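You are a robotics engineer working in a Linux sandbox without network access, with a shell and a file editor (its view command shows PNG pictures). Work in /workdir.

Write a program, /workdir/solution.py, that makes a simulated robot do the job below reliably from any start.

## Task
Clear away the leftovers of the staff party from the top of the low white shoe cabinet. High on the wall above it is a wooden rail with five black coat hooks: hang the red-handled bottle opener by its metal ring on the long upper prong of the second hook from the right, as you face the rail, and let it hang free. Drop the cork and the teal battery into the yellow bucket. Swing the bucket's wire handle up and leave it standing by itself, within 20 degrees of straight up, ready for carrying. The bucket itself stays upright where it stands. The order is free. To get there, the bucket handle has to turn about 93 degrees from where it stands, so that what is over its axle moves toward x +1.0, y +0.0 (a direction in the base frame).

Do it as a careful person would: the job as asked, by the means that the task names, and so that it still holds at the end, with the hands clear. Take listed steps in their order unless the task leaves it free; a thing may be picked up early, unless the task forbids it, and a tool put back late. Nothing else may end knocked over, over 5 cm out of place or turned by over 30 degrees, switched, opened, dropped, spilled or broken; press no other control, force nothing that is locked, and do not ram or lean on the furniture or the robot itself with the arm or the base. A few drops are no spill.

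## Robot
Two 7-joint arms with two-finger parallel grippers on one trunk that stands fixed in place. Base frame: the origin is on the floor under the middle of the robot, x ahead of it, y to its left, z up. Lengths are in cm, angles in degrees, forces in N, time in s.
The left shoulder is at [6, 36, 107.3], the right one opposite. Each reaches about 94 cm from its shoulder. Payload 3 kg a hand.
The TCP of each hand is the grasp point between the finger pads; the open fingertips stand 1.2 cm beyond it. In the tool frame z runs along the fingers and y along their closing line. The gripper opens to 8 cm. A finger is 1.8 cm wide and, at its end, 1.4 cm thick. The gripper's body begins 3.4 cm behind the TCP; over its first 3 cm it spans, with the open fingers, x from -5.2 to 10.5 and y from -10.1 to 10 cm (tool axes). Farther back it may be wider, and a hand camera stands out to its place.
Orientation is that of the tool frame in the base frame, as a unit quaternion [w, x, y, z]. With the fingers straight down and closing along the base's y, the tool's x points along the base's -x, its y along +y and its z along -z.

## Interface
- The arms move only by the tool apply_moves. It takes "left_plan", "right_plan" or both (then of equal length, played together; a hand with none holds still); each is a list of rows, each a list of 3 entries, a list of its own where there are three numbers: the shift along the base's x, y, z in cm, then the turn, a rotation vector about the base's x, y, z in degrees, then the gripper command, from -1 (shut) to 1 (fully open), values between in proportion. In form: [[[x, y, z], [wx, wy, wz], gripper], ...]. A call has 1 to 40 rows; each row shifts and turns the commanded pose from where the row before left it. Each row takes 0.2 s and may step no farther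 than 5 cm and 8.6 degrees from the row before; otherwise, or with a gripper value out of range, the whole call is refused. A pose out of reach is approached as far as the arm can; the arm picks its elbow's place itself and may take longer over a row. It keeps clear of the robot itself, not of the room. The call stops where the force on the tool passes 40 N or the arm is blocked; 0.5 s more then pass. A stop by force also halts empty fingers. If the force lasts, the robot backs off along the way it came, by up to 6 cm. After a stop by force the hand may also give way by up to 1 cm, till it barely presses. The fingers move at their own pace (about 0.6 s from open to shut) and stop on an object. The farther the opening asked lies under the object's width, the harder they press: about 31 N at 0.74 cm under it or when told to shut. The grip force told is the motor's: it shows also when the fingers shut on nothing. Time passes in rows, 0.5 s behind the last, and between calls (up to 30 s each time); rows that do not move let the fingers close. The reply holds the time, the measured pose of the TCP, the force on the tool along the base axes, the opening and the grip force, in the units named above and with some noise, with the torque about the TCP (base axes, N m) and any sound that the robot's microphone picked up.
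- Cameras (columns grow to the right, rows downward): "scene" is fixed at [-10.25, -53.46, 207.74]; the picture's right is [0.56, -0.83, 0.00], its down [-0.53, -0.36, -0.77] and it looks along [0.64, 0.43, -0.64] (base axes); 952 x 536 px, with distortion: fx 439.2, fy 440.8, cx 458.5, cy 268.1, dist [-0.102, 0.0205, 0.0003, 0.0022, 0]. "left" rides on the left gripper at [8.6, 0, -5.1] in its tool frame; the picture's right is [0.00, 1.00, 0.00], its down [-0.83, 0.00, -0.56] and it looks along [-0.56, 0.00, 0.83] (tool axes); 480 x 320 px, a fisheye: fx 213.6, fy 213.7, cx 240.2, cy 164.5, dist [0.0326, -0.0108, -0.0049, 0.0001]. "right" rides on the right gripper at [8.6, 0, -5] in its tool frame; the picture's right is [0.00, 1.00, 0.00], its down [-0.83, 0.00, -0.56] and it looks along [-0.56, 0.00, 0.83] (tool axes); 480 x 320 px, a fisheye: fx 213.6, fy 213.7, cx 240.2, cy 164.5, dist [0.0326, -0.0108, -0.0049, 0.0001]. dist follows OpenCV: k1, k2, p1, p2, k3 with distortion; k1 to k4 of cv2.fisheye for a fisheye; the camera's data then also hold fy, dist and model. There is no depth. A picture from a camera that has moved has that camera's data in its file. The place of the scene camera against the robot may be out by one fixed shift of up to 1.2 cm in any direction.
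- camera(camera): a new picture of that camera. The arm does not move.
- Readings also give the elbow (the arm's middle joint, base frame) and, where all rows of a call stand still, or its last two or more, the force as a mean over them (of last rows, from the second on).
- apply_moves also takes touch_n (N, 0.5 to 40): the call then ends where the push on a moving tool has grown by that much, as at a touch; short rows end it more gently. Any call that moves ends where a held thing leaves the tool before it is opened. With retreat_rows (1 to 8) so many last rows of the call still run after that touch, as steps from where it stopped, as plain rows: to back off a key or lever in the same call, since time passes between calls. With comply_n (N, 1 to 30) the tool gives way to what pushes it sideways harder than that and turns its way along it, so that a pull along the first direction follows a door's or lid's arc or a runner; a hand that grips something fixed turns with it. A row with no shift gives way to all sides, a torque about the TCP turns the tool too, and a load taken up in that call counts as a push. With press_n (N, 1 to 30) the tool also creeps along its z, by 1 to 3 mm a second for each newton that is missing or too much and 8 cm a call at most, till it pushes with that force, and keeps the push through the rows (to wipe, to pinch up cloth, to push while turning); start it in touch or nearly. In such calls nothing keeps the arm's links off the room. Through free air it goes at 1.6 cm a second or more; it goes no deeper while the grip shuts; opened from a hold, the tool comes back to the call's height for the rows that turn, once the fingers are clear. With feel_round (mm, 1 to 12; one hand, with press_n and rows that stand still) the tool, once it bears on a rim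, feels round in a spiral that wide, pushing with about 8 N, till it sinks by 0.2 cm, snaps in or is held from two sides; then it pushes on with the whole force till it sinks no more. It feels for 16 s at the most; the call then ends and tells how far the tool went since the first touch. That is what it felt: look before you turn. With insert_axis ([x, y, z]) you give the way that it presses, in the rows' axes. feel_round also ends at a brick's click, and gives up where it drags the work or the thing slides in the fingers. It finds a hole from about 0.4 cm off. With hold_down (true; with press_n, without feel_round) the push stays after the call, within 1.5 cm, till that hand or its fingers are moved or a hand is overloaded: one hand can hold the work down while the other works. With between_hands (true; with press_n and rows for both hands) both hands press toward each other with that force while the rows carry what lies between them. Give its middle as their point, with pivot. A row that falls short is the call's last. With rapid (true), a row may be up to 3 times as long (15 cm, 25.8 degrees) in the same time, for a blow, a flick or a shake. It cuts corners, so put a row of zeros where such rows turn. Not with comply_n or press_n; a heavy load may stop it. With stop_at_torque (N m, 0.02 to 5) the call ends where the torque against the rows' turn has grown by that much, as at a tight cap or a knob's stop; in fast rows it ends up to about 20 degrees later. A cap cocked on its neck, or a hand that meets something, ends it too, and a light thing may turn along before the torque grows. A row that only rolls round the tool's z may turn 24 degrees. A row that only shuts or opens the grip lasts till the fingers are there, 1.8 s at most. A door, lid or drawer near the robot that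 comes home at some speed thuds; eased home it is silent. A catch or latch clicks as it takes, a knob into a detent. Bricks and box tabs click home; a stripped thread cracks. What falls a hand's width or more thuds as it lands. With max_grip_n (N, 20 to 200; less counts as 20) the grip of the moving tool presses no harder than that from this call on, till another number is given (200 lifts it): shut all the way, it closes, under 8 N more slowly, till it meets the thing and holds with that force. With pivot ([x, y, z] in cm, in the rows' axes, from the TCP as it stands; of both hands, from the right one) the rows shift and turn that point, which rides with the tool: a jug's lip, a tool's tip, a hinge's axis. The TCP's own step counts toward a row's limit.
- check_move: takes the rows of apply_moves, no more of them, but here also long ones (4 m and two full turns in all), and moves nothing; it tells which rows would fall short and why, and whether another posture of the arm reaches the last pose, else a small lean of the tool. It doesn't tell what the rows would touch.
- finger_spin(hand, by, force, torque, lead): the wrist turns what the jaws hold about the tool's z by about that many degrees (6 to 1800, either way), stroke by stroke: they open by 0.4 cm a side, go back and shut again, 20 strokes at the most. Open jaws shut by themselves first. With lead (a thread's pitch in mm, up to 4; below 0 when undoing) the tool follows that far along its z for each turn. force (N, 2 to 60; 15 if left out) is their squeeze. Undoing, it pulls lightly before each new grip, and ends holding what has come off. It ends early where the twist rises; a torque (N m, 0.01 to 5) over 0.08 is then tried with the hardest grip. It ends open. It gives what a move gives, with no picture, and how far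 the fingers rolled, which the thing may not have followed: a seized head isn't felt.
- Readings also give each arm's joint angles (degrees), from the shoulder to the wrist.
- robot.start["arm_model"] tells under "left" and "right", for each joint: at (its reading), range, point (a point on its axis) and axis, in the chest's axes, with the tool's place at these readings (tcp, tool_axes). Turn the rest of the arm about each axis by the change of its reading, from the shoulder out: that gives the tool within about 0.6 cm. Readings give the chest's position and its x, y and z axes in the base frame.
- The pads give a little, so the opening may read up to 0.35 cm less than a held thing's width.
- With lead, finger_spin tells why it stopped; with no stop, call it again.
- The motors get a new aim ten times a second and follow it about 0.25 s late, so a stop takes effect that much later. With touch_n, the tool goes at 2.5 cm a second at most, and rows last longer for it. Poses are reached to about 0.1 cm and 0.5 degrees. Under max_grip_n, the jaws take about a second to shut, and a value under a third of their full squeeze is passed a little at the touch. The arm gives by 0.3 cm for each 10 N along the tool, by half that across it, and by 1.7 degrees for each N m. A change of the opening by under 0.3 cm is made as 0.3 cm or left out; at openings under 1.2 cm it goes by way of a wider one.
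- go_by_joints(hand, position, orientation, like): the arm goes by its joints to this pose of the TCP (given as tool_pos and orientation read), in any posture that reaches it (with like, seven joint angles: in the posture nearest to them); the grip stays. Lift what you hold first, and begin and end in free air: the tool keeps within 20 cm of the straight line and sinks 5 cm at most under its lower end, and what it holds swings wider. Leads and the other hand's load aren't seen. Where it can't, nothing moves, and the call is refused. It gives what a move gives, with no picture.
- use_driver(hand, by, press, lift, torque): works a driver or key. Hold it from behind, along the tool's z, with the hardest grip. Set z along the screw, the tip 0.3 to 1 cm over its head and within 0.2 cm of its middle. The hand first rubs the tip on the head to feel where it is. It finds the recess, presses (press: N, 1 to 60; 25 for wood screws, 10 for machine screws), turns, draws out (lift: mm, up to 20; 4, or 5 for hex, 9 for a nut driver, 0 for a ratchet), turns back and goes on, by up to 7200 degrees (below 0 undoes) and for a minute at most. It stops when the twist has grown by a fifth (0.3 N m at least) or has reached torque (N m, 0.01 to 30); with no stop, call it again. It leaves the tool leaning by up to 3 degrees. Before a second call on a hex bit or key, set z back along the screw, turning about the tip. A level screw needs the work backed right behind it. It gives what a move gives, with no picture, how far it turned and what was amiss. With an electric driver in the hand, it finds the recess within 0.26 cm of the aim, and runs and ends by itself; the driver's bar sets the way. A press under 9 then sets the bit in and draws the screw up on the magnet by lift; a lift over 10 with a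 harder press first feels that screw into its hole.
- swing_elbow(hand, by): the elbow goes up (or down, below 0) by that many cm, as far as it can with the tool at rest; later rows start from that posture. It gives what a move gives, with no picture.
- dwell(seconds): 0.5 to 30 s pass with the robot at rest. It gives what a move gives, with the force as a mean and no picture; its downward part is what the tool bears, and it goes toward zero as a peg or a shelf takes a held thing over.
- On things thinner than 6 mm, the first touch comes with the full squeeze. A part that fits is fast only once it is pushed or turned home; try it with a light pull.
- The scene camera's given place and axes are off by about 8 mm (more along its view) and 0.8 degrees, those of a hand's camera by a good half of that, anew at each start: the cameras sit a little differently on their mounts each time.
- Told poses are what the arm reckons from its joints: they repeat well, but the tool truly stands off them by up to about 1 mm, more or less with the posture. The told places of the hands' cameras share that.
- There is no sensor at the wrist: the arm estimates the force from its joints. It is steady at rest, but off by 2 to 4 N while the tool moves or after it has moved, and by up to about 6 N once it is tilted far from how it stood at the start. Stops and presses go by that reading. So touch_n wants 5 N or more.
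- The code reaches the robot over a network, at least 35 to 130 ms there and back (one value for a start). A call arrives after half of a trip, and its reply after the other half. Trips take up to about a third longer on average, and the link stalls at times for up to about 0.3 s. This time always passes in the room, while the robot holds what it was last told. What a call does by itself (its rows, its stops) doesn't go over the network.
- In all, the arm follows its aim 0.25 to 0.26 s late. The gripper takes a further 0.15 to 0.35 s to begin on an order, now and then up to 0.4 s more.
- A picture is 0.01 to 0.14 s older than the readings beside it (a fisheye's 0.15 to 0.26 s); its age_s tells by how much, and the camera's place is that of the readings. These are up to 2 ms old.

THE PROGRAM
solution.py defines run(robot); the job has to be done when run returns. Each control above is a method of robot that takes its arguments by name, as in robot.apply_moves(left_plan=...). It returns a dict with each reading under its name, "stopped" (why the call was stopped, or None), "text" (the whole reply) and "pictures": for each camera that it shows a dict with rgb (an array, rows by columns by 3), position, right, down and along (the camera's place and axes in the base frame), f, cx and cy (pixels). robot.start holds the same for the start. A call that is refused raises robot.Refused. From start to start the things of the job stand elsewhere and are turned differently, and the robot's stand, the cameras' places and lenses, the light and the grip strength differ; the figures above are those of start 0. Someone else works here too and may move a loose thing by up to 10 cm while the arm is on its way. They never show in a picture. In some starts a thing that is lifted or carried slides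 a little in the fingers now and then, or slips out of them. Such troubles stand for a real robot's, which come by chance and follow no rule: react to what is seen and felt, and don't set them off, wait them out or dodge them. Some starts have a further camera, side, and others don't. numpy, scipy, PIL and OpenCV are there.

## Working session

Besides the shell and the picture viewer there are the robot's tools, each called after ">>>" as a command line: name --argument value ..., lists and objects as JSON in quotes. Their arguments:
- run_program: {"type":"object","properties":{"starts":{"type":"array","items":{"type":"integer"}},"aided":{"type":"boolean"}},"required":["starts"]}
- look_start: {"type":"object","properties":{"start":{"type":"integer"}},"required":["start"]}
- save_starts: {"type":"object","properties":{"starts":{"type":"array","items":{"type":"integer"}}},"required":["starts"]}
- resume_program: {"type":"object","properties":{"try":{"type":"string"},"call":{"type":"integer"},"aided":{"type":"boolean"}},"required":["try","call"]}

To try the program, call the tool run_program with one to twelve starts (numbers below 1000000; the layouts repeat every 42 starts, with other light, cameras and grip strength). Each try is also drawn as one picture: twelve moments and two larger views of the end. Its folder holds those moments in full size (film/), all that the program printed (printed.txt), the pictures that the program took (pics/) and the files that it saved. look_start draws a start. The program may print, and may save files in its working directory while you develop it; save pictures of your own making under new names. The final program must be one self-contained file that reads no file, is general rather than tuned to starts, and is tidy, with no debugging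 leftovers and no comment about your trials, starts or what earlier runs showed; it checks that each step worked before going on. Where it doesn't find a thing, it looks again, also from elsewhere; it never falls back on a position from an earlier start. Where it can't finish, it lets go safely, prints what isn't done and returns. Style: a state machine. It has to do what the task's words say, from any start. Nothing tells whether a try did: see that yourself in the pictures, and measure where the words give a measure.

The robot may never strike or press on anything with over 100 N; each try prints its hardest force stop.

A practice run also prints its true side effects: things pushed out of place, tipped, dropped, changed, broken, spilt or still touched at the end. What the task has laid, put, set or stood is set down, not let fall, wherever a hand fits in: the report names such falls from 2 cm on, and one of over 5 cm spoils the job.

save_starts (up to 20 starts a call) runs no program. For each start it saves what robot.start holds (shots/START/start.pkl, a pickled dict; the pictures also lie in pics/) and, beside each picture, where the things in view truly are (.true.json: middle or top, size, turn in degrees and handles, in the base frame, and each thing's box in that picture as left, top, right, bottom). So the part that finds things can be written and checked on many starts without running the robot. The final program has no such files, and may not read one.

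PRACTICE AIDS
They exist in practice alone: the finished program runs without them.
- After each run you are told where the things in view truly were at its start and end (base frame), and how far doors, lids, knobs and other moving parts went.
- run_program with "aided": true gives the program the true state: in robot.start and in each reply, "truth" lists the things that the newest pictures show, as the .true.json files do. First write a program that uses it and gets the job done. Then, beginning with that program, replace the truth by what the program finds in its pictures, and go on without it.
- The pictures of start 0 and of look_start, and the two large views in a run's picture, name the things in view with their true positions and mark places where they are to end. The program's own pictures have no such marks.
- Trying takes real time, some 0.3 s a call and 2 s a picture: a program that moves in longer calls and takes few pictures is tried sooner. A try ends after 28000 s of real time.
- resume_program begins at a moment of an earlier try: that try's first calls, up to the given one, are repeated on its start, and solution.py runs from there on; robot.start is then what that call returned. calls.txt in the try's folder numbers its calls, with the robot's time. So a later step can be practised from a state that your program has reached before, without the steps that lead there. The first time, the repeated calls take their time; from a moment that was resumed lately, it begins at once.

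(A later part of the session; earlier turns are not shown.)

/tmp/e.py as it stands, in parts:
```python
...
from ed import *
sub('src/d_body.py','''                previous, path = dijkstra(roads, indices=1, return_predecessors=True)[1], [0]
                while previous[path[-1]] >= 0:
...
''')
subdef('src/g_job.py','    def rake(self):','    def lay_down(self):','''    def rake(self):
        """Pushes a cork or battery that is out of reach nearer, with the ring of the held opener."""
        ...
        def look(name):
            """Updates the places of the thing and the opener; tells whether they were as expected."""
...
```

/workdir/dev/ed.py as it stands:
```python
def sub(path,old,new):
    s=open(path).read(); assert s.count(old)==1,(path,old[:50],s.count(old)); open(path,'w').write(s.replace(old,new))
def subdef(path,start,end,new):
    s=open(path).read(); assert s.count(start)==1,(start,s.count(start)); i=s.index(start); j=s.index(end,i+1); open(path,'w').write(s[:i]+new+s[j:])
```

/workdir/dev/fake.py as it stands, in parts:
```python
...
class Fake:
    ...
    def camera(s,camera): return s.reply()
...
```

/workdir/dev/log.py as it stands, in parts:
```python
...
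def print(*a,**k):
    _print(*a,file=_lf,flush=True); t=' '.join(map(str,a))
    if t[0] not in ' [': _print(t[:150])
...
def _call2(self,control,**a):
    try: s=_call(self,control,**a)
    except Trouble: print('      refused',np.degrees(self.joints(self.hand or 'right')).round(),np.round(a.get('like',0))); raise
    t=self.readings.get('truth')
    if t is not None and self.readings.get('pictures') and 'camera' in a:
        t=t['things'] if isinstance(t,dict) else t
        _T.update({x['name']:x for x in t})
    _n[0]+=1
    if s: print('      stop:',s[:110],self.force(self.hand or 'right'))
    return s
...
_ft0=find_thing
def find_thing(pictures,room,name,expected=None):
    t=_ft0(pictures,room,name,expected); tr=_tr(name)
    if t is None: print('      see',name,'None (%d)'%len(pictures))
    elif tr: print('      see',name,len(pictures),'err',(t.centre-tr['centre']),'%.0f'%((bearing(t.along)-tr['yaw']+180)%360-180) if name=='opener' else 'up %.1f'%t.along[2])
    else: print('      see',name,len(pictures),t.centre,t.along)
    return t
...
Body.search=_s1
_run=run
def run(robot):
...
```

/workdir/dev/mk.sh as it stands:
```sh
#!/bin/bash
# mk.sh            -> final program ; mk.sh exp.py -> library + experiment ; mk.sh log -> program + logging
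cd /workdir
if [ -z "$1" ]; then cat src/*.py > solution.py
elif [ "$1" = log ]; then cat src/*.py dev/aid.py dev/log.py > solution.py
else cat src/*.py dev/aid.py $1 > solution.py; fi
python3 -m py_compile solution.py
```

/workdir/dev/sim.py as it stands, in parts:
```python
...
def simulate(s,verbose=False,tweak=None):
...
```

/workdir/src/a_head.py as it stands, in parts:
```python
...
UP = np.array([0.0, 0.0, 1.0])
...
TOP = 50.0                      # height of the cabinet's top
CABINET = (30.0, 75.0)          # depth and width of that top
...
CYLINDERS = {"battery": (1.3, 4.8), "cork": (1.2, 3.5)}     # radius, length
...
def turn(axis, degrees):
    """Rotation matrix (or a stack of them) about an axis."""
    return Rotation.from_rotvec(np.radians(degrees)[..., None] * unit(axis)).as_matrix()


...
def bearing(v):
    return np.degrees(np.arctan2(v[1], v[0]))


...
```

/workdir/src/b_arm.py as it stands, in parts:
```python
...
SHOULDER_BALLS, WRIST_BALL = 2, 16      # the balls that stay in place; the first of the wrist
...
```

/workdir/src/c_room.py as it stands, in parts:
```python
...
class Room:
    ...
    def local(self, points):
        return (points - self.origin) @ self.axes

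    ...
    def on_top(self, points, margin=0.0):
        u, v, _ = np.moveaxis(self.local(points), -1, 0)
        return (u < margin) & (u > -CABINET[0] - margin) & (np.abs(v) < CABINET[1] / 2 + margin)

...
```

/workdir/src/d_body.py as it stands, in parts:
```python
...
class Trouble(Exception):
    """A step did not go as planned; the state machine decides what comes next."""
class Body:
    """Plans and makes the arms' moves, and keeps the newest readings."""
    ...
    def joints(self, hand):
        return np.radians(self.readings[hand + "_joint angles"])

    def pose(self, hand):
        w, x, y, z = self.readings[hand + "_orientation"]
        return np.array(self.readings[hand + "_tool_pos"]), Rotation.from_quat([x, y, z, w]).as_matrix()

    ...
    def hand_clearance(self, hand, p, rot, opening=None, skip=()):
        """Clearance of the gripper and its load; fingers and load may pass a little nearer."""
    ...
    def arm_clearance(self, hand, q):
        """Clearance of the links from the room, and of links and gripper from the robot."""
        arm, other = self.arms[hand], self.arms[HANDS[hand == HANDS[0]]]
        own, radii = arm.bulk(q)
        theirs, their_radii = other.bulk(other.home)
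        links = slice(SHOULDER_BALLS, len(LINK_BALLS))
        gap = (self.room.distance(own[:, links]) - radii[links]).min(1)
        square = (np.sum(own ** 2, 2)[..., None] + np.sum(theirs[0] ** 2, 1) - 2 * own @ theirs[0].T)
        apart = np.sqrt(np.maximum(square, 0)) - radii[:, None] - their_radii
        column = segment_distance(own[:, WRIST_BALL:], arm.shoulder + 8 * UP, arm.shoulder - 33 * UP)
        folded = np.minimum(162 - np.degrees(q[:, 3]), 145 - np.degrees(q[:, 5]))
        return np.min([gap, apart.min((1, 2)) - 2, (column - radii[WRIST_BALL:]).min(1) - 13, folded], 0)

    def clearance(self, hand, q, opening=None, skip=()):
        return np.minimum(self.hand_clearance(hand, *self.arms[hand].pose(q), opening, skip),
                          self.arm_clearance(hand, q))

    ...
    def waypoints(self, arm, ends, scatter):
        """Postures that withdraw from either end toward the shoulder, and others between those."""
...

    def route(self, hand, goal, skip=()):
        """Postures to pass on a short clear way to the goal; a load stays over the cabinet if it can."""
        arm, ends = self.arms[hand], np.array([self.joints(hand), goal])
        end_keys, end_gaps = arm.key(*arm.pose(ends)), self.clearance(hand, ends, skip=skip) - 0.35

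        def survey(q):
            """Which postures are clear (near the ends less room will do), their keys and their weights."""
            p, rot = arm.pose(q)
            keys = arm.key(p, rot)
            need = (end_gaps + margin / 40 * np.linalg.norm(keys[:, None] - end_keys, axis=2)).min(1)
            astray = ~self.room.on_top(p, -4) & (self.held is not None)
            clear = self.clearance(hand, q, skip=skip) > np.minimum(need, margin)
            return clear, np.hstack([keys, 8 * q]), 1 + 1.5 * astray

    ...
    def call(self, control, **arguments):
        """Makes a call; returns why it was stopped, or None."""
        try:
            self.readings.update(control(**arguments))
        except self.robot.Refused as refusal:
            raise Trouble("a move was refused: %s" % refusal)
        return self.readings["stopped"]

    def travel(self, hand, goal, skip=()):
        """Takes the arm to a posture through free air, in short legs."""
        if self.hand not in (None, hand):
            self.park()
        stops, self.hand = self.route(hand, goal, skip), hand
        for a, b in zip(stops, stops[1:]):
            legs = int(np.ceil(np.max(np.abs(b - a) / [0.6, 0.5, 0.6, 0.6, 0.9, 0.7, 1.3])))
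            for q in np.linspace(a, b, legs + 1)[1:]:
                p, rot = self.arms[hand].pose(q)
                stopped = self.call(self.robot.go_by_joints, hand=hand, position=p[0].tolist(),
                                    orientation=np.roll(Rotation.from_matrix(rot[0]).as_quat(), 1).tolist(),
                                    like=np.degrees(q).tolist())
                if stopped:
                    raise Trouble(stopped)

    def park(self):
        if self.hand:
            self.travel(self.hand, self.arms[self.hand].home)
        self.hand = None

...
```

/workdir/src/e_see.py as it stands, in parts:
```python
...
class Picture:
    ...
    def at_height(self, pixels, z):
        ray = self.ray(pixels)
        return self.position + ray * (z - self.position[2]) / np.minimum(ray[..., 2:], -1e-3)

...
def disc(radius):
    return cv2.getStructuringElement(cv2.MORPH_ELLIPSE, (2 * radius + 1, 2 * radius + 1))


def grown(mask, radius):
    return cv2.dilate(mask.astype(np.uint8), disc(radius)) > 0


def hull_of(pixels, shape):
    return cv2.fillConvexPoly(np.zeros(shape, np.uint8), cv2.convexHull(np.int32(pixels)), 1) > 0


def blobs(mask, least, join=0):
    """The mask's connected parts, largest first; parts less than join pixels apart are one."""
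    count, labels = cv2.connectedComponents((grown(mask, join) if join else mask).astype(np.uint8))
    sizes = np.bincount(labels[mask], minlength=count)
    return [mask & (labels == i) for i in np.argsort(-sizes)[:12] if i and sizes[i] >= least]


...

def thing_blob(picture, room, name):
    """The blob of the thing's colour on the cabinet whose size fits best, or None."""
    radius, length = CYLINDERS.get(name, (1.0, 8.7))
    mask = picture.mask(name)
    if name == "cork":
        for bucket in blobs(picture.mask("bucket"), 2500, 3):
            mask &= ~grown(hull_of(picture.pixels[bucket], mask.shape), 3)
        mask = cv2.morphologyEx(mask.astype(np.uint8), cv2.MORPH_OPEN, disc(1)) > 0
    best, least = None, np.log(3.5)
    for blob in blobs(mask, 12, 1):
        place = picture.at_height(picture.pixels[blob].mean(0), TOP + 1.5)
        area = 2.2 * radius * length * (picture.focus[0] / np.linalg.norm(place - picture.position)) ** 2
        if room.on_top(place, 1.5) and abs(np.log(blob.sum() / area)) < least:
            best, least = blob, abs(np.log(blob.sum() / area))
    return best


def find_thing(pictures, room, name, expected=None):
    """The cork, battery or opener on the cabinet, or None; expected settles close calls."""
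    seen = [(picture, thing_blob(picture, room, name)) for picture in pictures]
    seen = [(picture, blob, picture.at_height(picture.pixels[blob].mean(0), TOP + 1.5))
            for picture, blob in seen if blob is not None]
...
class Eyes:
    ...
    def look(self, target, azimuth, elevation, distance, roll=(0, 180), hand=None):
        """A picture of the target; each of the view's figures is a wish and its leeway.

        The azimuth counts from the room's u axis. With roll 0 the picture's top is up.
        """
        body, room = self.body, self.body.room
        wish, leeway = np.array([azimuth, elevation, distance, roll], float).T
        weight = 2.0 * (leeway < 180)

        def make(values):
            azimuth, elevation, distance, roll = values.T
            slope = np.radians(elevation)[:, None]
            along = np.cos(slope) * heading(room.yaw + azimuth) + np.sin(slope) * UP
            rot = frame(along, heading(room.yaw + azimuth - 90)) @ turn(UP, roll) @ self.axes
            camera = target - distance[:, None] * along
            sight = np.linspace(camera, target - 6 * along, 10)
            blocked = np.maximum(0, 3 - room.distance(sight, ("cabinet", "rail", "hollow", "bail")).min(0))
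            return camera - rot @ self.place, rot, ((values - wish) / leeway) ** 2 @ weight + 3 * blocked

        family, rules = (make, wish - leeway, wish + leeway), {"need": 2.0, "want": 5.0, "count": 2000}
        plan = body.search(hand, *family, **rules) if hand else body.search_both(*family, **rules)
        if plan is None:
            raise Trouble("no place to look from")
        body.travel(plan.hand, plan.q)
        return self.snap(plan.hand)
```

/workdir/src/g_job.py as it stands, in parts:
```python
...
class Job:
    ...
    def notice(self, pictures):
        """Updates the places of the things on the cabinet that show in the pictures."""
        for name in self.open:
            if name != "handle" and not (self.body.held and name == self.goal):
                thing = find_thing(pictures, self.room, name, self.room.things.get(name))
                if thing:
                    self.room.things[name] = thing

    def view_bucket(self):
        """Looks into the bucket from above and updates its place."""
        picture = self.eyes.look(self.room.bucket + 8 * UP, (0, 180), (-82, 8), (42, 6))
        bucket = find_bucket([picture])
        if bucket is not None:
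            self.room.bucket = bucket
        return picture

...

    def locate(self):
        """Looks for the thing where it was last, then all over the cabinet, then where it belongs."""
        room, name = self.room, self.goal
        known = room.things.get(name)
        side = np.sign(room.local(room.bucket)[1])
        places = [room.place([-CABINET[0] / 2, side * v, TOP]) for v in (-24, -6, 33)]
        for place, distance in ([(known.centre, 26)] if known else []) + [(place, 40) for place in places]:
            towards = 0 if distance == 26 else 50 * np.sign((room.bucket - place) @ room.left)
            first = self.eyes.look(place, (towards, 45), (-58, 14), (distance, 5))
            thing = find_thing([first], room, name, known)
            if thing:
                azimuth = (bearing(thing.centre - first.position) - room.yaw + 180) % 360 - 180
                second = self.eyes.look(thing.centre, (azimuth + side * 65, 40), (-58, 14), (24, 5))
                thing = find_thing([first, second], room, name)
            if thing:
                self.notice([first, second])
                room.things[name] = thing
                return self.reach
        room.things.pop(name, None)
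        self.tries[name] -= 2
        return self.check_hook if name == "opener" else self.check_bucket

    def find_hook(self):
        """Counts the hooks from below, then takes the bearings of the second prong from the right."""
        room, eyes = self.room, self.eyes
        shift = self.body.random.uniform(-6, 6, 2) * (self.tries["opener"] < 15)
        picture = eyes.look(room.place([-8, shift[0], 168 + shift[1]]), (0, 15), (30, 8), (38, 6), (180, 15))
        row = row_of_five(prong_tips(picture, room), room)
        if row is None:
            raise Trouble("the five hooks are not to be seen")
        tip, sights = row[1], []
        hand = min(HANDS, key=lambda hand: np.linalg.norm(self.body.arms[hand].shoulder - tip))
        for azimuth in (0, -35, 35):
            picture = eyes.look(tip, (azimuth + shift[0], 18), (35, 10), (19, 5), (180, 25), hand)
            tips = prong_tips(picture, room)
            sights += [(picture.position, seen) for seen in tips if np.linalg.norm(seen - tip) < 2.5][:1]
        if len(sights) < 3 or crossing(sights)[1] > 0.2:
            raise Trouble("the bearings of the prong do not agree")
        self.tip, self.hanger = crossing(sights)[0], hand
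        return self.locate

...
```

```bash
cd /workdir; export OMP_NUM_THREADS=1 OPENBLAS_NUM_THREADS=1; cat >> /tmp/e.py <<'EOF'
subdef('src/g_job.py','    def locate(self):','    def find_hook(self):','''    def locate(self):
        """Finds the thing on the cabinet or, failing that, goes to see whether it is where it belongs."""
        if self.spot(self.goal):
            return self.reach
        self.tries[self.goal] -= 2
        return self.check_hook if self.goal == "opener" else self.check_bucket

''')
sub('src/g_job.py','''    def view_bucket(self):''','''    def spot(self, name):
        """Looks for a thing where it was last, then all over the cabinet; tells whether it is there."""
        room = self.room
        known, side = room.things.get(name), np.sign(room.local(room.bucket)[1])
        places = [room.place([-CABINET[0] / 2, side * v, TOP]) for v in (-24, -6, 33)]
        views = [(place, 50 * np.sign((room.bucket - place) @ room.left), 40) for place in places]
        for place, towards, distance in ([(known.centre, 0, 26)] if known else []) + views:
            first = self.eyes.look(place, (towards, 45), (-58, 14), (distance, 5))
            thing = find_thing([first], room, name, known)
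            if thing:
                azimuth = (bearing(thing.centre - first.position) - room.yaw + 180) % 360 - 180
                second = self.eyes.look(thing.centre, (azimuth + side * 65, 40), (-58, 14), (24, 5))
                thing = find_thing([first, second], room, name)
            if thing:
                self.notice([first, second])
                room.things[name] = thing
                return True
        room.things.pop(name, None)
        return False

    def view_bucket(self):''')
sub('src/e_see.py','''        weight = 2.0 * (leeway < 180)
''','''        weight = 2.0 * (leeway < 180)
        # A held opener covers the middle of the picture, so the camera then looks past the target.
        axes = turn([0, 1, 0], 25 * bool(body.held and body.held.name == "opener")) @ self.axes
''')
sub('src/e_see.py','''@ turn(UP, roll) @ self.axes
''','''@ turn(UP, roll) @ axes
''')
subdef('src/e_see.py','def thing_blob(','def find_thing(','''def thing_blob(picture, room, name):
    """The solid blob of the thing's colour on the cabinet that is most like it, or None."""
    radius, length = CYLINDERS.get(name, (1.0, 8.7))
    mask = picture.mask(name)
    if name == "cork":
        for bucket in blobs(picture.mask("bucket"), 2500, 3):
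            mask &= ~grown(hull_of(picture.pixels[bucket], mask.shape), 3)
        mask = cv2.morphologyEx(mask.astype(np.uint8), cv2.MORPH_OPEN, disc(1)) > 0
    best, most = None, 0.0
    for blob in blobs(mask, 12, 1):
        place = picture.at_height(picture.pixels[blob].mean(0), TOP + 1.5)
        area = 2.2 * radius * length * (picture.focus[0] / np.linalg.norm(place - picture.position)) ** 2
        fit = min(blob.sum() / area, area / blob.sum())
        solid = blob.sum() / hull_of(picture.pixels[blob], mask.shape).sum()
        likeness = np.median(picture.strength[blob]) * solid * np.sqrt(fit)
        if room.on_top(place, 1.5) and fit > 0.28 and solid > 0.78 and likeness > most:
            best, most = blob, likeness
    return best


''')
sub('src/d_body.py','''        folded = np.minimum(162 - np.degrees(q[:, 3]), 145 - np.degrees(q[:, 5]))
        return np.min([gap, apart.min((1, 2)) - 2, (column - radii[WRIST_BALL:]).min(1) - 13, folded], 0)''','''        folded = np.min([52, 162, 145] + [1, -1, -1] * np.degrees(q[:, [1, 3, 5]]), 1)
        return np.min([gap, apart.min((1, 2)) - 2, (column - radii[WRIST_BALL:]).min(1) - 13, folded], 0)''')
sub('dev/log.py','''_run=run''','''_g0=Body.grip
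def _g1(self,hand,o):
    w=_g0(self,hand,o)
    if o==0: print('      grip',w)
    return w
Body.grip=_g1
_run=run''')
sub('dev/log.py','''s[:110],self.force''','''s[:70],self.pose(self.hand or 'right')[0],self.force''')
EOF
python3 /tmp/e.py && (timeout 280 python3 dev/sim.py 36 40 & timeout 280 python3 dev/sim.py 1 16 4; wait)
```

```text
1 ok 23s cylinR:0.4 droppR:0.7 cylinR:1.2 droppR:0.7 EyesL:- openeR:- openeR:5.5 openeL:- LAY_DOWN layinR:3.0 openeR:3.6 threaR:1.6 swingR:1.2
36 ok 39s cylinR:- cylinL:- PUT_OFF cylinR:1.0 droppR:1.7 openeR:- openeR:5.9 openeL:- LAY_DOWN layinR:2.9 openeR:3.3 cylinR:- rakinR:7.7 [-1.6 -7.9] cylinR:- rakinR:5.9 [ -2.  -12.9] cylinR:- rakinR:5.2 [ -3.2 -17.8] cylinR:3.4 threaR:1.4 cylinR:3.2 cylinL:- droppR:2.0 swingR:0.5
40 ok 31s cylinL:0.9 droppL:0.9 cylinL:- cylinR:- PUT_OFF openeL:5.9 cylinL:- rakinL:3.6 [ -6.6 -21.1] cylinL:3.7 threaL:1.5 cylinL:3.9 cylinR:- droppL:0.8 swingL:1.0
16 ok 52s EyesL:8.5 cylinR:0.1 droppR:0.8 cylinR:1.1 droppR:0.8 openeR:- openeR:- openeL:- DRAG draggR:1.9 openeR:- openeR:3.7 openeL:- LAY_DOWN layinR:2.8 openeR:3.6 threaR:1.6 !no clear way for the right arm! RECOVER threaR:1.6 !no clear way for the right arm! RECOVER threaR:1.6 swingR:1.0
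4 ok 33s cylinR:- cylinL:12.0 droppL:0.9 cylinL:3.5 cylinR:1.2 droppR:1.9 openeR:- openeR:- openeL:- DRAG draggR:1.1 openeR:- openeR:3.4 openeL:- LAY_DOWN layinR:3.1 openeR:3.5 threaR:1.3 swingR:0.6
```

```bash
cd /workdir; export OMP_NUM_THREADS=1 OPENBLAS_NUM_THREADS=1; cat > dev/rt2.py <<'EOF'
import sys; sys.path.insert(0,'dev')
import sim, pickle, numpy as np
def tweak(ns,true,W):
    r0=ns['Body'].route
    def route(self,hand,goal,skip=()):
        try:
            r=r0(self,hand,goal,skip)
            if self.held and self.held.name=='opener': print(np.degrees(r).round())
            return r
        except ns['Trouble']:
            ends=np.array([self.joints(hand),goal]); arm=self.arms[hand]
            print('ends',np.degrees(ends).round(),self.clearance(hand,ends),self.hand_clearance(hand,*arm.pose(ends)),self.arm_clearance(hand,ends))
            print(self.room.local(arm.pose(ends)[0]))
            st=self.waypoints(arm,ends,0.3); c=self.clearance(hand,st)
            print('clear near0',np.sort(c[:30]).round(1),'near1',np.sort(c[30:60]).round(1),'others',(c[60:]>4).sum(),(c[60:]>2).sum())
            for e,sl in((0,slice(0,30)),(1,slice(30,60))):
                print(e,np.sort([self.clearance(hand,np.linspace(ends[e],q,40)).min() for q in st[sl]]).round(1))
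                k=np.argmax(c[sl]); print(np.degrees(st[sl][k]).round(),self.clearance(hand,np.linspace(ends[e],st[sl][k],30)).round(1))
            pickle.dump((ends,self.held.centre,self.held.axes),open('/tmp/ends.pkl','wb'))
            raise
    ns['Body'].route=route
sim.simulate(int(sys.argv[1]),False,tweak)
EOF
timeout 500 python3 dev/rt2.py 16
```

```text
[[ -50.   57.   -7.  127.  -35.   -9.   50.]
 [ -42.   40.  -18.  144.  -30.    9.   48.]
 [ -79.   59.    9.  127. -124.   13. -174.]]
ends [[-107.   61.   23.  134.   14.   13.   31.]
 [ -39.  -44.  -10.  109.   -2.   27. -184.]] [6.1  4.56] [6.1  4.56] [13.29  7.49]
[[-22.77 -17.86  57.66]
 [-18.51 -13.64 167.26]]
clear near0 [-10.4 -10.4 -10.4 -10.4 -10.4 -10.4  -4.6  -2.8  -0.9  -0.2  -0.1   2.5   3.4   3.6   4.4   4.6   4.9   5.5   5.7   6.1   6.5   6.9   7.9   8.3   8.3   8.5   8.9   9.3  10.2  10.5] near1 [-45.4 -45.4 -35.3 -33.  -32.7 -31.9 -29.2 -23.7 -20.1 -18.  -17.1 -17.  -16.  -15.3 -14.6 -10.7 -10.1  -9.6  -8.3  -7.4  -7.3  -4.8  -4.3  -3.7  -3.2  -3.   -1.3  -1.1  -0.8   0.1] others 211 272
0 [-10.4 -10.4 -10.4 -10.4 -10.4 -10.4  -4.6  -2.8  -0.9  -0.2  -0.1   2.5   3.4   3.6   4.4   4.6   4.9   5.5   5.7   6.1   6.1   6.1   6.1   6.1   6.1   6.1   6.1   6.1   6.1   6.1]
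[-113.   48.   27.  144.   15.   16.   31.] [ 6.1  6.4  6.6  6.9  7.2  7.4  7.7  8.   8.2  8.5  8.7  9.   9.2  9.5  9.7 10.  10.2 10.5 10.7 11.  11.2 11.2 11.1 11.1 11.  10.9 10.8 10.7 10.6 10.5]
1 [-45.4 -45.4 -35.3 -33.  -32.7 -31.9 -29.2 -23.7 -20.1 -18.  -17.1 -17.  -16.  -15.3 -14.6 -10.7 -10.1  -9.6  -8.3  -7.4  -7.3  -4.8  -4.3  -3.7  -3.2  -3.   -1.3  -1.1  -0.8   0.1]
[ -40.  -52.   -9.  121.   -3.   23. -184.] [4.6 4.5 4.5 4.5 4.4 4.3 4.3 4.2 4.2 4.1 4.1 4.  4.  3.9 3.9 3.9 3.6 3.4 3.1 2.8 2.6 2.3 2.  1.7 1.5 1.2 0.9 0.6 0.4 0.1]
[[-107.   61.   23.  134.   14.   13.   31.]
 [-117.  -32.   40.  156.   36.   66.  -32.]
 [-100.  -48.   10.  128.   39.   16. -102.]
 [ -42.  -44.   -8.  108.    3.   27. -189.]]
16 ok 46s EyesL:8.5 cylinR:0.1 droppR:0.8 cylinR:1.1 droppR:0.8 openeR:- openeR:- openeL:- DRAG draggR:1.9 openeR:- openeR:3.7 openeL:- LAY_DOWN layinR:2.8 openeR:3.6 threaR:1.6 !no clear way for the right arm! RECOVER threaR:1.6 swingR:1.0
```

```bash
cd /workdir; cat > dev/exp2.py <<'EOF'
def run(robot):
    b=Body(robot); h='right'; arm=b.arms[h]
    def go(q):
        p,rot=arm.pose(np.radians(q))
        try:
            s=b.call(robot.go_by_joints,hand=h,position=p[0].tolist(),orientation=np.roll(Rotation.from_matrix(rot[0]).as_quat(),1).tolist(),like=list(map(float,q)))
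            return '%s%s'%('ok' if np.abs(np.degrees(b.joints(h))-q).max()<3 else np.degrees(b.joints(h)).round(),'' if not s else s[:40])
        except Trouble as t: return 'REF'
    for q1 in(0,24,50,-30,-60,-100):
        print(q1,[(q2,go(np.array([q1,q2,4,123,-76,84,55.]))) for q2 in(-30,-45,-55,-60,-65,-70,-80,-45)])
EOF
dev/mk.sh dev/exp2.py
```

```text
(no output)
```

>>> run_program --starts '[0]' --aided true

```text
start 0: the program ran to its end; ended at 69 s after 48 calls; force stops 6, the hardest at 74 N; side effects: none; picture: runs/015_start0/film.png
truly, at the start (base frame, cm): bottle opener middle [60.4, -31.4, 51.2], turned -122.0 degrees; fourth coat hooks hook top [79.5, -24.0, 166.8], turned -90.0 degrees; battery middle [66.4, -19.7, 52.4], turned -49.0 degrees; bucket middle [70.0, 5.0, 63.2], turned -90.0 degrees; cork middle [70.2, -43.3, 51.7], turned -141.0 degrees; bucket handle middle [56.7, 5.0, 73.8], turned to 93.0 degrees (shut 93.0, open -93.0); key cabinet door middle [60.1, 59.8, 148.0], turned to 0.0 degrees (shut 0.0, open 105.0)
truly, at the end (base frame, cm): bottle opener middle [60.4, -31.4, 51.2], turned -122.0 degrees; fourth coat hooks hook top [79.5, -24.0, 166.8], turned -90.0 degrees; battery middle [66.4, -19.7, 52.4], turned -49.0 degrees; bucket middle [70.0, 5.0, 63.2], turned -90.0 degrees; cork middle [70.2, -43.3, 51.7], turned -141.0 degrees; bucket handle middle [56.7, 5.0, 73.8], turned to 93.0 degrees (shut 93.0, open -93.0); key cabinet door middle [60.1, 59.8, 148.0], turned to 0.0 degrees (shut 0.0, open 105.0)
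truly, parts that move: bucket handle turns from 93 (shut) to -93 (open) degrees: 93 at the start, 93 to 93 on the way, 93 at the end; key cabinet door turns from 0 (shut) to 105 (open) degrees: 0 at the start, 0 to 0 on the way, 0 at the end
0 [(-30, 'ok'), (-45, 'ok'), (-55, 'ok'), (-60, 'ok'), (-65, 'ok'), (-70, 'ok'), (-80, 'ok'), (-45, 'ok')]
24 [(-30, 'ok'), (-45, 'ok'), (-55, 'ok'), (-60, 'ok'), (-65, 'ok'), (-70, 'ok'), (-80, 'ok'), (-45, 'ok')]
50 [(-30, '[ 47. -30.   6. 123. -75.  83.  55.]'), (-45, '[ 46. -45.   6. 123. -74.  82.  54.]'), (-55, 'ok'), (-60, 'ok'), (-65, 'ok'), (-70, 'ok'), (-80, 'ok'), (-45, '[ 46. -45.   6. 123. -74.  82.  55.]')]
-30 [(-30, 'ok'), (-45, 'ok'), (-55, 'ok'), (-60, 'ok'), (-65, 'ok'), (-70, 'ok'), (-80, 'ok'), (-45, 'ok')]
-60 [(-30, '[-39. -41.   4. 123. -76.  84.  55.]stopped (right hand): the force on the t'), (-45, '[-41. -43.   4. 124. -75.  82.  54.]stopped (right hand): the force on the t'), (-55, 'ok'), (-60, 'ok'), (-65, 'ok'), (-70, 'ok'), (-80, 'ok'), (-45, '[-60. -48.   5. 123. -76.  85.  55.]stopped (right hand): the force on the t')]
-100 [(-30, '[-61. -49.   4. 123. -76.  84.  54.]stopped (right hand): the force on the t'), (-45, '[-65. -50.   4. 124. -75.  82.  53.]stopped (right hand): the force on the t'), (-55, '[-65. -50.   5. 124. -75.  82.  53.]stopped (right hand): the force on the t'), (-60, 'ok'), (-65, 'ok'), (-70, 'ok'), (-80, 'ok'), (-45, 'ok')]
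```

```bash
cd /workdir; cat > dev/exp2.py <<'EOF'
def run(robot):
    b=Body(robot); h='right'; arm=b.arms[h]
    def go(q):
        p,rot=arm.pose(np.radians(q))
        try:
            s=b.call(robot.go_by_joints,hand=h,position=p[0].tolist(),orientation=np.roll(Rotation.from_matrix(rot[0]).as_quat(),1).tolist(),like=list(map(float,q)))
            return '%s%s'%('ok' if np.abs(np.degrees(b.joints(h))-q).max()<3 else np.degrees(b.joints(h)).round(),'' if not s else s[:40])
        except Trouble as t: return 'REF'
    A,B=np.array([[8,-42,6,129,-61,72,22],[24,-65,4,123,-76,84,55.]])
    print(go(np.array([0,-25,0,110,-30,85,0.])),go(A),go(B),go(A),[go(A+(B-A)*t) for t in np.linspace(0.2,1.4,7)])
    for q1 in(0,24,-30):
        print(q1,[(q2,go(np.array([q1,q2,4,123,-76,84,55.]))) for q2 in(-55,-60,-65,-70,-80,-55)])
    b.robot.camera(camera='scene')
EOF
dev/mk.sh dev/exp2.py
```

```text
(no output)
```

>>> run_program --starts '[16]' --aided true

```text
start 16: the program ran to its end; ended at 39 s after 30 calls; force stops 0; side effects: none; picture: runs/016_start16/film.png
truly, at the start (base frame, cm): bottle opener middle [36.8, -76.2, 51.2], turned 55.0 degrees; fourth coat hooks hook top [35.7, -76.7, 166.8], turned -135.0 degrees; battery middle [17.0, -78.4, 52.4], turned 164.0 degrees; bucket middle [49.5, -49.5, 63.2], turned -135.0 degrees; cork middle [30.2, -71.5, 51.7], turned -170.0 degrees; bucket handle middle [40.1, -40.1, 73.8], turned to 93.0 degrees (shut 93.0, open -93.0); entrance door middle [39.9, 61.1, 99.9], turned to 0.0 degrees (shut 0.0, open 100.0)
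truly, at the end (base frame, cm): bottle opener middle [36.8, -76.2, 51.2], turned 55.0 degrees; fourth coat hooks hook top [35.7, -76.7, 166.8], turned -135.0 degrees; battery middle [17.0, -78.4, 52.4], turned 164.0 degrees; bucket middle [49.5, -49.5, 63.2], turned -135.0 degrees; cork middle [30.2, -71.5, 51.7], turned -170.0 degrees; bucket handle middle [40.1, -40.1, 73.8], turned to 93.0 degrees (shut 93.0, open -93.0); entrance door middle [39.9, 61.1, 99.9], turned to 0.0 degrees (shut 0.0, open 100.0)
truly, parts that move: bucket handle turns from 93 (shut) to -93 (open) degrees: 93 at the start, 93 to 93 on the way, 93 at the end; entrance door turns from 0 (shut) to 100 (open) degrees: 0 at the start, 0 to 0 on the way, 0 at the end
ok ok REF ok ['ok', 'ok', 'ok', 'ok', 'ok', '[ 31. -70.   4. 122. -81.  89.  62.]', '[ 34. -74.   4. 120. -84.  92.  68.]']
0 [(-55, 'ok'), (-60, 'ok'), (-65, 'ok'), (-70, 'ok'), (-80, 'ok'), (-55, 'ok')]
24 [(-55, 'ok'), (-60, 'ok'), (-65, 'ok'), (-70, 'ok'), (-80, 'ok'), (-55, 'ok')]
-30 [(-55, 'ok'), (-60, 'ok'), (-65, 'ok'), (-70, 'ok'), (-80, 'ok'), (-55, 'ok')]
```

```bash
cd /workdir; export OMP_NUM_THREADS=1 OPENBLAS_NUM_THREADS=1; cat > /tmp/e.py <<'EOF'
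import sys; sys.path.insert(0,'dev')
from ed import *
sub('src/d_body.py','''        folded = np.min([52, 162, 145] + [1, -1, -1] * np.degrees(q[:, [1, 3, 5]]), 1)
''','''        folded = np.minimum(162 - np.degrees(q[:, 3]), 145 - np.degrees(q[:, 5]))
''')
subdef('src/d_body.py','    def travel(self','    def park(self','''    def take_posture(self, hand, q):
        p, rot = self.arms[hand].pose(q)
        return self.call(self.robot.go_by_joints, hand=hand, position=p[0].tolist(), like=np.degrees(q).tolist(),
                         orientation=np.roll(Rotation.from_matrix(rot[0]).as_quat(), 1).tolist())

    def travel(self, hand, goal):
        """Takes the arm to a posture through free air, in short legs; shorter ones if one is refused."""
        if self.hand not in (None, hand):
            self.park()
        stops, self.hand = self.route(hand, goal), hand
        for a, b in zip(stops, stops[1:]):
            legs = int(np.ceil(np.max(np.abs(b - a) / [0.6, 0.5, 0.6, 0.6, 0.9, 0.7, 1.3])))
            for q in np.linspace(a, b, legs + 1)[1:]:
                try:
                    stopped = self.take_posture(hand, q)
                except Trouble:
                    stopped = any(self.take_posture(hand, part) for part in np.linspace(self.joints(hand), q, 6)[1:])
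                if stopped:
                    raise Trouble("the %s arm was stopped on its way" % hand)

''')
sub('src/d_body.py','def route(self, hand, goal, skip=()):','def route(self, hand, goal):')
sub('src/d_body.py','self.clearance(hand, ends, skip=skip) - 0.35','self.clearance(hand, ends) - 0.35')
sub('src/d_body.py','clear = self.clearance(hand, q, skip=skip) >','clear = self.clearance(hand, q) >')
EOF
python3 /tmp/e.py; grep -n "travel(" src/*.py; sed -i 's/def route(self,hand,goal,skip=())/def route(self,hand,goal)/; s/r0(self,hand,goal,skip)/r0(self,hand,goal)/' dev/rt2.py; dev/mk.sh log; timeout 280 python3 dev/sim.py 16 1
```

```text
src/d_body.py:215:    def travel(self, hand, goal):
src/d_body.py:232:            self.travel(self.hand, self.arms[self.hand].home)
src/e_see.py:463:        body.travel(plan.hand, plan.q)
src/g_job.py:42:        self.body.travel(plan.hand, plan.before)
src/g_job.py:306:                body.travel(hand, plan.before)
src/g_job.py:341:        body.travel(hand, plan.before)
src/g_job.py:363:            body.travel(hand, plan.before)
src/g_job.py:443:            body.travel(hand, plan.before)
16 ok 33s EyesL:8.5 cylinR:0.1 droppR:0.8 cylinR:1.1 droppR:0.8 openeR:- openeR:- openeL:- DRAG draggR:2.2 openeR:- openeR:3.8 openeL:- LAY_DOWN layinR:2.8 openeR:3.6 threaR:1.6 swingR:0.9
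1 ok 20s cylinR:0.4 droppR:0.7 cylinR:1.2 droppR:0.7 openeR:- openeR:5.5 openeL:- LAY_DOWN layinR:3.0 openeR:3.6 threaR:1.6 swingR:1.3
```

>>> run_program --starts '[36,2,3,6,11,20,21,23,24,25]' --aided true

```text
start 36: the program ran to its end; ended at 409 s after 233 calls; force stops 0; side effects: none; picture: runs/017_start36/film.png
truly, at the start (base frame, cm): bottle opener middle [71.6, -6.3, 51.2], turned -148.0 degrees; fourth coat hooks hook top [74.5, -4.0, 166.8], turned -90.0 degrees; battery middle [78.1, 6.9, 52.4], turned 11.0 degrees; bucket middle [65.0, 25.0, 63.2], turned -90.0 degrees; cork middle [58.4, -5.1, 51.7], turned -171.0 degrees; bucket handle middle [51.7, 25.0, 73.8], turned to 93.0 degrees (shut 93.0, open -93.0)
truly, at the end (base frame, cm): bottle opener middle [71.9, -3.8, 161.1], turned 11.0 degrees; fourth coat hooks hook top [74.5, -4.0, 166.8], turned -90.0 degrees; battery middle [60.5, 21.2, 51.7], turned -46.0 degrees; bucket middle [65.9, 25.0, 63.2], turned -90.0 degrees; cork middle [70.4, 31.8, 51.5], turned -80.0 degrees; bucket handle middle [65.3, 25.0, 87.8], turned to 2.8 degrees (shut 93.0, open -93.0)
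truly, parts that move: bucket handle turns from 93 (shut) to -93 (open) degrees: 93 at the start, 2.8 to 93 on the way, 2.8 at the end; shoe cabinet flap turns from 0 (shut) to 90 (open) degrees: -0 at the start, -0 to -0 on the way, -0 at the end
END cpu 59 put_off lay_down

start 2: the program ran to its end; ended at 325 s after 192 calls; force stops 0; side effects: none; picture: runs/017_start2/film.png
truly, at the start (base frame, cm): bottle opener middle [56.0, 2.4, 51.2], turned 161.0 degrees; fourth coat hooks hook top [74.5, -4.0, 166.8], turned -90.0 degrees; battery middle [69.0, 7.2, 52.4], turned 120.0 degrees; bucket middle [65.0, 25.0, 63.2], turned -90.0 degrees; cork middle [72.3, -21.3, 51.7], turned -23.0 degrees; bucket handle middle [51.7, 25.0, 73.8], turned to 93.0 degrees (shut 93.0, open -93.0)
truly, at the end (base frame, cm): bottle opener middle [72.0, -4.4, 161.1], turned -19.0 degrees; fourth coat hooks hook top [74.5, -4.0, 166.8], turned -90.0 degrees; battery middle [67.7, 32.2, 51.7], turned 167.0 degrees; bucket middle [65.5, 25.1, 63.2], turned -90.0 degrees; cork middle [66.1, 27.0, 52.1], turned -168.0 degrees; bucket handle middle [65.1, 25.1, 87.8], turned to 1.4 degrees (shut 93.0, open -93.0)
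truly, parts that move: bucket handle turns from 93 (shut) to -93 (open) degrees: 93 at the start, 1.4 to 93 on the way, 1.4 at the end; shoe cabinet flap turns from 0 (shut) to 90 (open) degrees: -0 at the start, -0 to -0 on the way, -0 at the end
END cpu 36 lay_down

start 3: the program ran to its end; ended at 242 s after 145 calls; force stops 0; side effects: none; picture: runs/017_start3/film.png
truly, at the start (base frame, cm): bottle opener middle [73.9, -43.9, 51.2], turned 52.0 degrees; fourth coat hooks hook top [79.5, -34.0, 166.8], turned -90.0 degrees; battery middle [59.6, -52.5, 52.4], turned 5.0 degrees; bucket middle [70.0, -5.0, 63.2], turned -90.0 degrees; cork middle [64.9, -52.4, 51.7], turned -121.0 degrees; bucket handle middle [56.7, -5.0, 73.8], turned to 93.0 degrees (shut 93.0, open -93.0); key cabinet door middle [60.1, 49.8, 148.0], turned to 0.0 degrees (shut 0.0, open 105.0)
truly, at the end (base frame, cm): bottle opener middle [76.6, -34.0, 161.3], turned -5.0 degrees; fourth coat hooks hook top [79.5, -34.0, 166.8], turned -90.0 degrees; battery middle [70.5, -5.2, 52.8], turned -1.0 degrees; bucket middle [70.3, -5.0, 63.2], turned -90.0 degrees; cork middle [63.2, -1.5, 51.5], turned -114.0 degrees; bucket handle middle [70.1, -5.0, 87.8], turned to 1.2 degrees (shut 93.0, open -93.0); key cabinet door middle [60.1, 49.8, 148.0], turned to 0.0 degrees (shut 0.0, open 105.0)
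truly, parts that move: bucket handle turns from 93 (shut) to -93 (open) degrees: 93 at the start, 1.2 to 93 on the way, 1.2 at the end; key cabinet door turns from 0 (shut) to 105 (open) degrees: 0 at the start, 0 to 0 on the way, 0 at the end; shoe cabinet flap turns from 0 (shut) to 90 (open) degrees: -0 at the start, -0 to -0 on the way, -0 at the end
END cpu 29

start 6: the program ran to its end; ended at 333 s after 203 calls; force stops 0; side effects: none; picture: runs/017_start6/film.png
truly, at the start (base frame, cm): bottle opener middle [78.0, 20.0, 51.2], turned 141.0 degrees; fourth coat hooks hook top [73.2, 39.2, 166.8], turned -45.0 degrees; battery middle [61.2, 36.2, 52.4], turned 59.0 degrees; bucket middle [46.0, 53.0, 63.2], turned -45.0 degrees; cork middle [56.3, 25.3, 51.7], turned -178.0 degrees; bucket handle middle [36.6, 43.6, 73.8], turned to 93.0 degrees (shut 93.0, open -93.0)
truly, at the end (base frame, cm): bottle opener middle [71.6, 37.1, 161.1], turned 35.0 degrees; fourth coat hooks hook top [73.2, 39.2, 166.8], turned -45.0 degrees; battery middle [44.0, 56.1, 51.7], turned 35.0 degrees; bucket middle [46.4, 53.1, 63.2], turned -46.0 degrees; cork middle [53.6, 51.7, 51.5], turned -114.0 degrees; bucket handle middle [46.2, 52.8, 87.8], turned to 1.6 degrees (shut 93.0, open -93.0)
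truly, parts that move: bucket handle turns from 93 (shut) to -93 (open) degrees: 93 at the start, 1.6 to 93 on the way, 1.6 at the end; shoe cabinet flap turns from 0 (shut) to 90 (open) degrees: -0 at the start, -0 to -0 on the way, -0 at the end
grasp: stopped in row 5 (left hand): the held thing left the tool; the commanded pose is now the measured one
END cpu 41 lay_down

start 11: the program ran to its end; ended at 239 s after 138 calls; force stops 0; side effects: none; picture: runs/017_start11/film.png
truly, at the start (base frame, cm): bottle opener middle [74.6, -41.9, 51.2], turned -70.0 degrees; fourth coat hooks hook top [79.5, -29.0, 166.8], turned -90.0 degrees; battery middle [64.6, -33.9, 52.4], turned -78.0 degrees; bucket middle [70.0, 0.0, 63.2], turned -90.0 degrees; cork middle [66.0, -42.3, 51.7], turned -5.0 degrees; bucket handle middle [56.7, 0.0, 73.8], turned to 93.0 degrees (shut 93.0, open -93.0); key cabinet door middle [60.1, 54.8, 148.0], turned to 0.0 degrees (shut 0.0, open 105.0)
truly, at the end (base frame, cm): bottle opener middle [76.6, -29.1, 161.3], turned -3.0 degrees; fourth coat hooks hook top [79.5, -29.0, 166.8], turned -90.0 degrees; battery middle [68.9, -2.5, 51.7], turned 39.0 degrees; bucket middle [70.8, -0.5, 63.2], turned -90.0 degrees; cork middle [78.1, 4.6, 52.1], turned 172.0 degrees; bucket handle middle [70.6, -0.5, 87.8], turned to 0.7 degrees (shut 93.0, open -93.0); key cabinet door middle [60.1, 54.8, 148.0], turned to 0.0 degrees (shut 0.0, open 105.0)
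truly, parts that move: bucket handle turns from 93 (shut) to -93 (open) degrees: 93 at the start, 0.7 to 93 on the way, 0.7 at the end; key cabinet door turns from 0 (shut) to 105 (open) degrees: 0 at the start, 0 to 0 on the way, 0 at the end; shoe cabinet flap turns from 0 (shut) to 90 (open) degrees: -0 at the start, -0 to -0 on the way, -0 at the end
END cpu 29

start 20: the program ran to its end; ended at 428 s after 263 calls; force stops 0; side effects: none; picture: runs/017_start20/film.png
truly, at the start (base frame, cm): bottle opener middle [81.7, -31.8, 51.2], turned -144.0 degrees; fourth coat hooks hook top [84.5, -24.0, 166.8], turned -90.0 degrees; battery middle [64.5, -17.9, 52.4], turned -43.0 degrees; bucket middle [75.0, 5.0, 63.2], turned -90.0 degrees; bucket handle middle [61.7, 5.0, 73.8], turned to 93.0 degrees (shut 93.0, open -93.0); key cabinet door middle [65.1, 59.8, 148.0], turned to 0.0 degrees (shut 0.0, open 105.0)
truly, at the end (base frame, cm): bottle opener middle [81.9, -24.3, 161.0], turned -18.0 degrees; fourth coat hooks hook top [84.5, -24.0, 166.8], turned -90.0 degrees; battery middle [77.9, 5.8, 51.7], turned 92.0 degrees; bucket middle [75.8, 5.0, 63.2], turned -90.0 degrees; cork middle [80.9, 12.2, 52.1], turned -180.0 degrees; bucket handle middle [75.8, 5.0, 87.8], turned to 0.1 degrees (shut 93.0, open -93.0); key cabinet door middle [65.1, 59.8, 148.0], turned to 0.0 degrees (shut 0.0, open 105.0)
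truly, parts that move: bucket handle turns from 93 (shut) to -93 (open) degrees: 93 at the start, 0.1 to 93 on the way, 0.1 at the end; key cabinet door turns from 0 (shut) to 105 (open) degrees: 0 at the start, 0 to 0 on the way, 0 at the end; shoe cabinet flap turns from 0 (shut) to 90 (open) degrees: -0 at the start, -0 to -0 on the way, -0 at the end
check_bucket: the cork does not show in the bucket
check_bucket: the cork does not show in the bucket
hang: the right arm was stopped on its way
END cpu 56 drag lay_down lay_down

start 21: the program ran to its end; ended at 254 s after 146 calls; force stops 0; side effects: none; picture: runs/017_start21/film.png
truly, at the start (base frame, cm): bottle opener middle [75.9, -28.7, 51.2], turned 28.0 degrees; fourth coat hooks hook top [79.5, -29.0, 166.8], turned -90.0 degrees; battery middle [65.9, -38.0, 52.4], turned -92.0 degrees; bucket middle [70.0, 0.0, 63.2], turned -90.0 degrees; cork middle [79.5, -40.6, 51.7], turned 91.0 degrees; bucket handle middle [56.7, 0.0, 73.8], turned to 93.0 degrees (shut 93.0, open -93.0); key cabinet door middle [60.1, 54.8, 148.0], turned to 0.0 degrees (shut 0.0, open 105.0)
truly, at the end (base frame, cm): bottle opener middle [76.7, -29.2, 161.2], turned -2.0 degrees; fourth coat hooks hook top [79.5, -29.0, 166.8], turned -90.0 degrees; battery middle [71.5, -1.4, 52.8], turned -4.0 degrees; bucket middle [70.7, 0.3, 63.2], turned -90.0 degrees; cork middle [68.4, 8.9, 52.1], turned -57.0 degrees; bucket handle middle [70.5, 0.3, 87.8], turned to 1.2 degrees (shut 93.0, open -93.0); key cabinet door middle [60.1, 54.8, 148.0], turned to 0.0 degrees (shut 0.0, open 105.0)
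truly, parts that move: bucket handle turns from 93 (shut) to -93 (open) degrees: 93 at the start, 1.2 to 93 on the way, 1.2 at the end; key cabinet door turns from 0 (shut) to 105 (open) degrees: 0 at the start, 0 to 0 on the way, 0 at the end; shoe cabinet flap turns from 0 (shut) to 90 (open) degrees: -0 at the start, -0 to -0 on the way, -0 at the end
END cpu 30

start 23: the program ran to its end; ended at 254 s after 149 calls; force stops 0; side effects: none; picture: runs/017_start23/film.png
truly, at the start (base frame, cm): bottle opener middle [75.2, 22.1, 51.2], turned 26.0 degrees; fourth coat hooks hook top [76.7, 35.7, 166.8], turned -45.0 degrees; battery middle [53.7, 26.0, 52.4], turned 163.0 degrees; bucket middle [49.5, 49.5, 63.2], turned -45.0 degrees; cork middle [69.4, 27.1, 51.7], turned 158.0 degrees; bucket handle middle [40.1, 40.1, 73.8], turned to 93.0 degrees (shut 93.0, open -93.0)
truly, at the end (base frame, cm): bottle opener middle [74.8, 34.4, 161.2], turned 59.0 degrees; fourth coat hooks hook top [76.7, 35.7, 166.8], turned -45.0 degrees; battery middle [50.4, 50.4, 52.8], turned -168.0 degrees; bucket middle [49.9, 49.9, 63.2], turned -45.0 degrees; cork middle [42.6, 50.1, 51.5], turned 92.0 degrees; bucket handle middle [49.7, 49.7, 87.8], turned to 1.6 degrees (shut 93.0, open -93.0)
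truly, parts that move: bucket handle turns from 93 (shut) to -93 (open) degrees: 93 at the start, 1.6 to 93 on the way, 1.6 at the end; shoe cabinet flap turns from 0 (shut) to 90 (open) degrees: -0 at the start, -0 to -0 on the way, -0 at the end
END cpu 30

start 24: the program ran to its end; ended at 304 s after 196 calls; force stops 0; side effects: none; picture: runs/017_start24/film.png
truly, at the start (base frame, cm): bottle opener middle [79.3, -24.4, 51.2], turned 84.0 degrees; fourth coat hooks hook top [84.5, -14.0, 166.8], turned -90.0 degrees; battery middle [69.5, -23.3, 52.4], turned 64.0 degrees; bucket middle [75.0, 15.0, 63.2], turned -90.0 degrees; cork middle [73.0, -6.1, 51.7], turned 131.0 degrees; bucket handle middle [61.7, 15.0, 73.8], turned to 93.0 degrees (shut 93.0, open -93.0); key cabinet door middle [65.1, 69.8, 148.0], turned to 0.0 degrees (shut 0.0, open 105.0)
truly, at the end (base frame, cm): bottle opener middle [82.2, -14.6, 161.1], turned -15.0 degrees; fourth coat hooks hook top [84.5, -14.0, 166.8], turned -90.0 degrees; battery middle [72.4, 13.4, 51.7], turned 133.0 degrees; bucket middle [75.0, 15.0, 63.2], turned -90.0 degrees; cork middle [79.8, 20.5, 52.1], turned -22.0 degrees; bucket handle middle [61.7, 15.0, 73.8], turned to 93.0 degrees (shut 93.0, open -93.0); key cabinet door middle [65.1, 69.8, 148.0], turned to 0.0 degrees (shut 0.0, open 105.0)
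truly, parts that move: bucket handle turns from 93 (shut) to -93 (open) degrees: 93 at the start, 93 to 93 on the way, 93 at the end; key cabinet door turns from 0 (shut) to 105 (open) degrees: 0 at the start, 0 to 0 on the way, 0 at the end; shoe cabinet flap turns from 0 (shut) to 90 (open) degrees: -0 at the start, -0 to -0 on the way, -0 at the end
swing: the handle's grip does not show on the near side
swing: the handle's grip does not show on the near side
swing: the handle's grip does not show on the near side
swing: the handle's grip does not show on the near side
Not done: the bucket's handle does not stand up.
END cpu 39 lay_down

start 25: the program ran to its end; ended at 324 s after 193 calls; force stops 0; side effects: none; picture: runs/017_start25/film.png
truly, at the start (base frame, cm): bottle opener middle [77.6, -7.1, 51.2], turned 135.0 degrees; fourth coat hooks hook top [79.5, -9.0, 166.8], turned -90.0 degrees; battery middle [59.8, 2.8, 52.4], turned 105.0 degrees; bucket middle [70.0, 20.0, 63.2], turned -90.0 degrees; cork middle [75.8, -20.3, 51.7], turned -15.0 degrees; bucket handle middle [56.7, 20.0, 73.8], turned to 93.0 degrees (shut 93.0, open -93.0); key cabinet door middle [60.1, 74.8, 148.0], turned to 0.0 degrees (shut 0.0, open 105.0)
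truly, at the end (base frame, cm): bottle opener middle [76.9, -9.8, 161.2], turned 9.0 degrees; fourth coat hooks hook top [79.5, -9.0, 166.8], turned -90.0 degrees; battery middle [74.4, 18.3, 51.7], turned -83.0 degrees; bucket middle [70.7, 20.0, 63.2], turned -90.0 degrees; cork middle [68.4, 19.6, 51.5], turned 133.0 degrees; bucket handle middle [70.3, 20.0, 87.8], turned to 1.8 degrees (shut 93.0, open -93.0); key cabinet door middle [60.1, 74.8, 148.0], turned to 0.0 degrees (shut 0.0, open 105.0)
truly, parts that move: bucket handle turns from 93 (shut) to -93 (open) degrees: 93 at the start, 1.8 to 93 on the way, 1.8 at the end; key cabinet door turns from 0 (shut) to 105 (open) degrees: 0 at the start, 0 to 0 on the way, 0 at the end; shoe cabinet flap turns from 0 (shut) to 90 (open) degrees: -0 at the start, -0 to -0 on the way, -0 at the end
END cpu 39 drag lay_down
```

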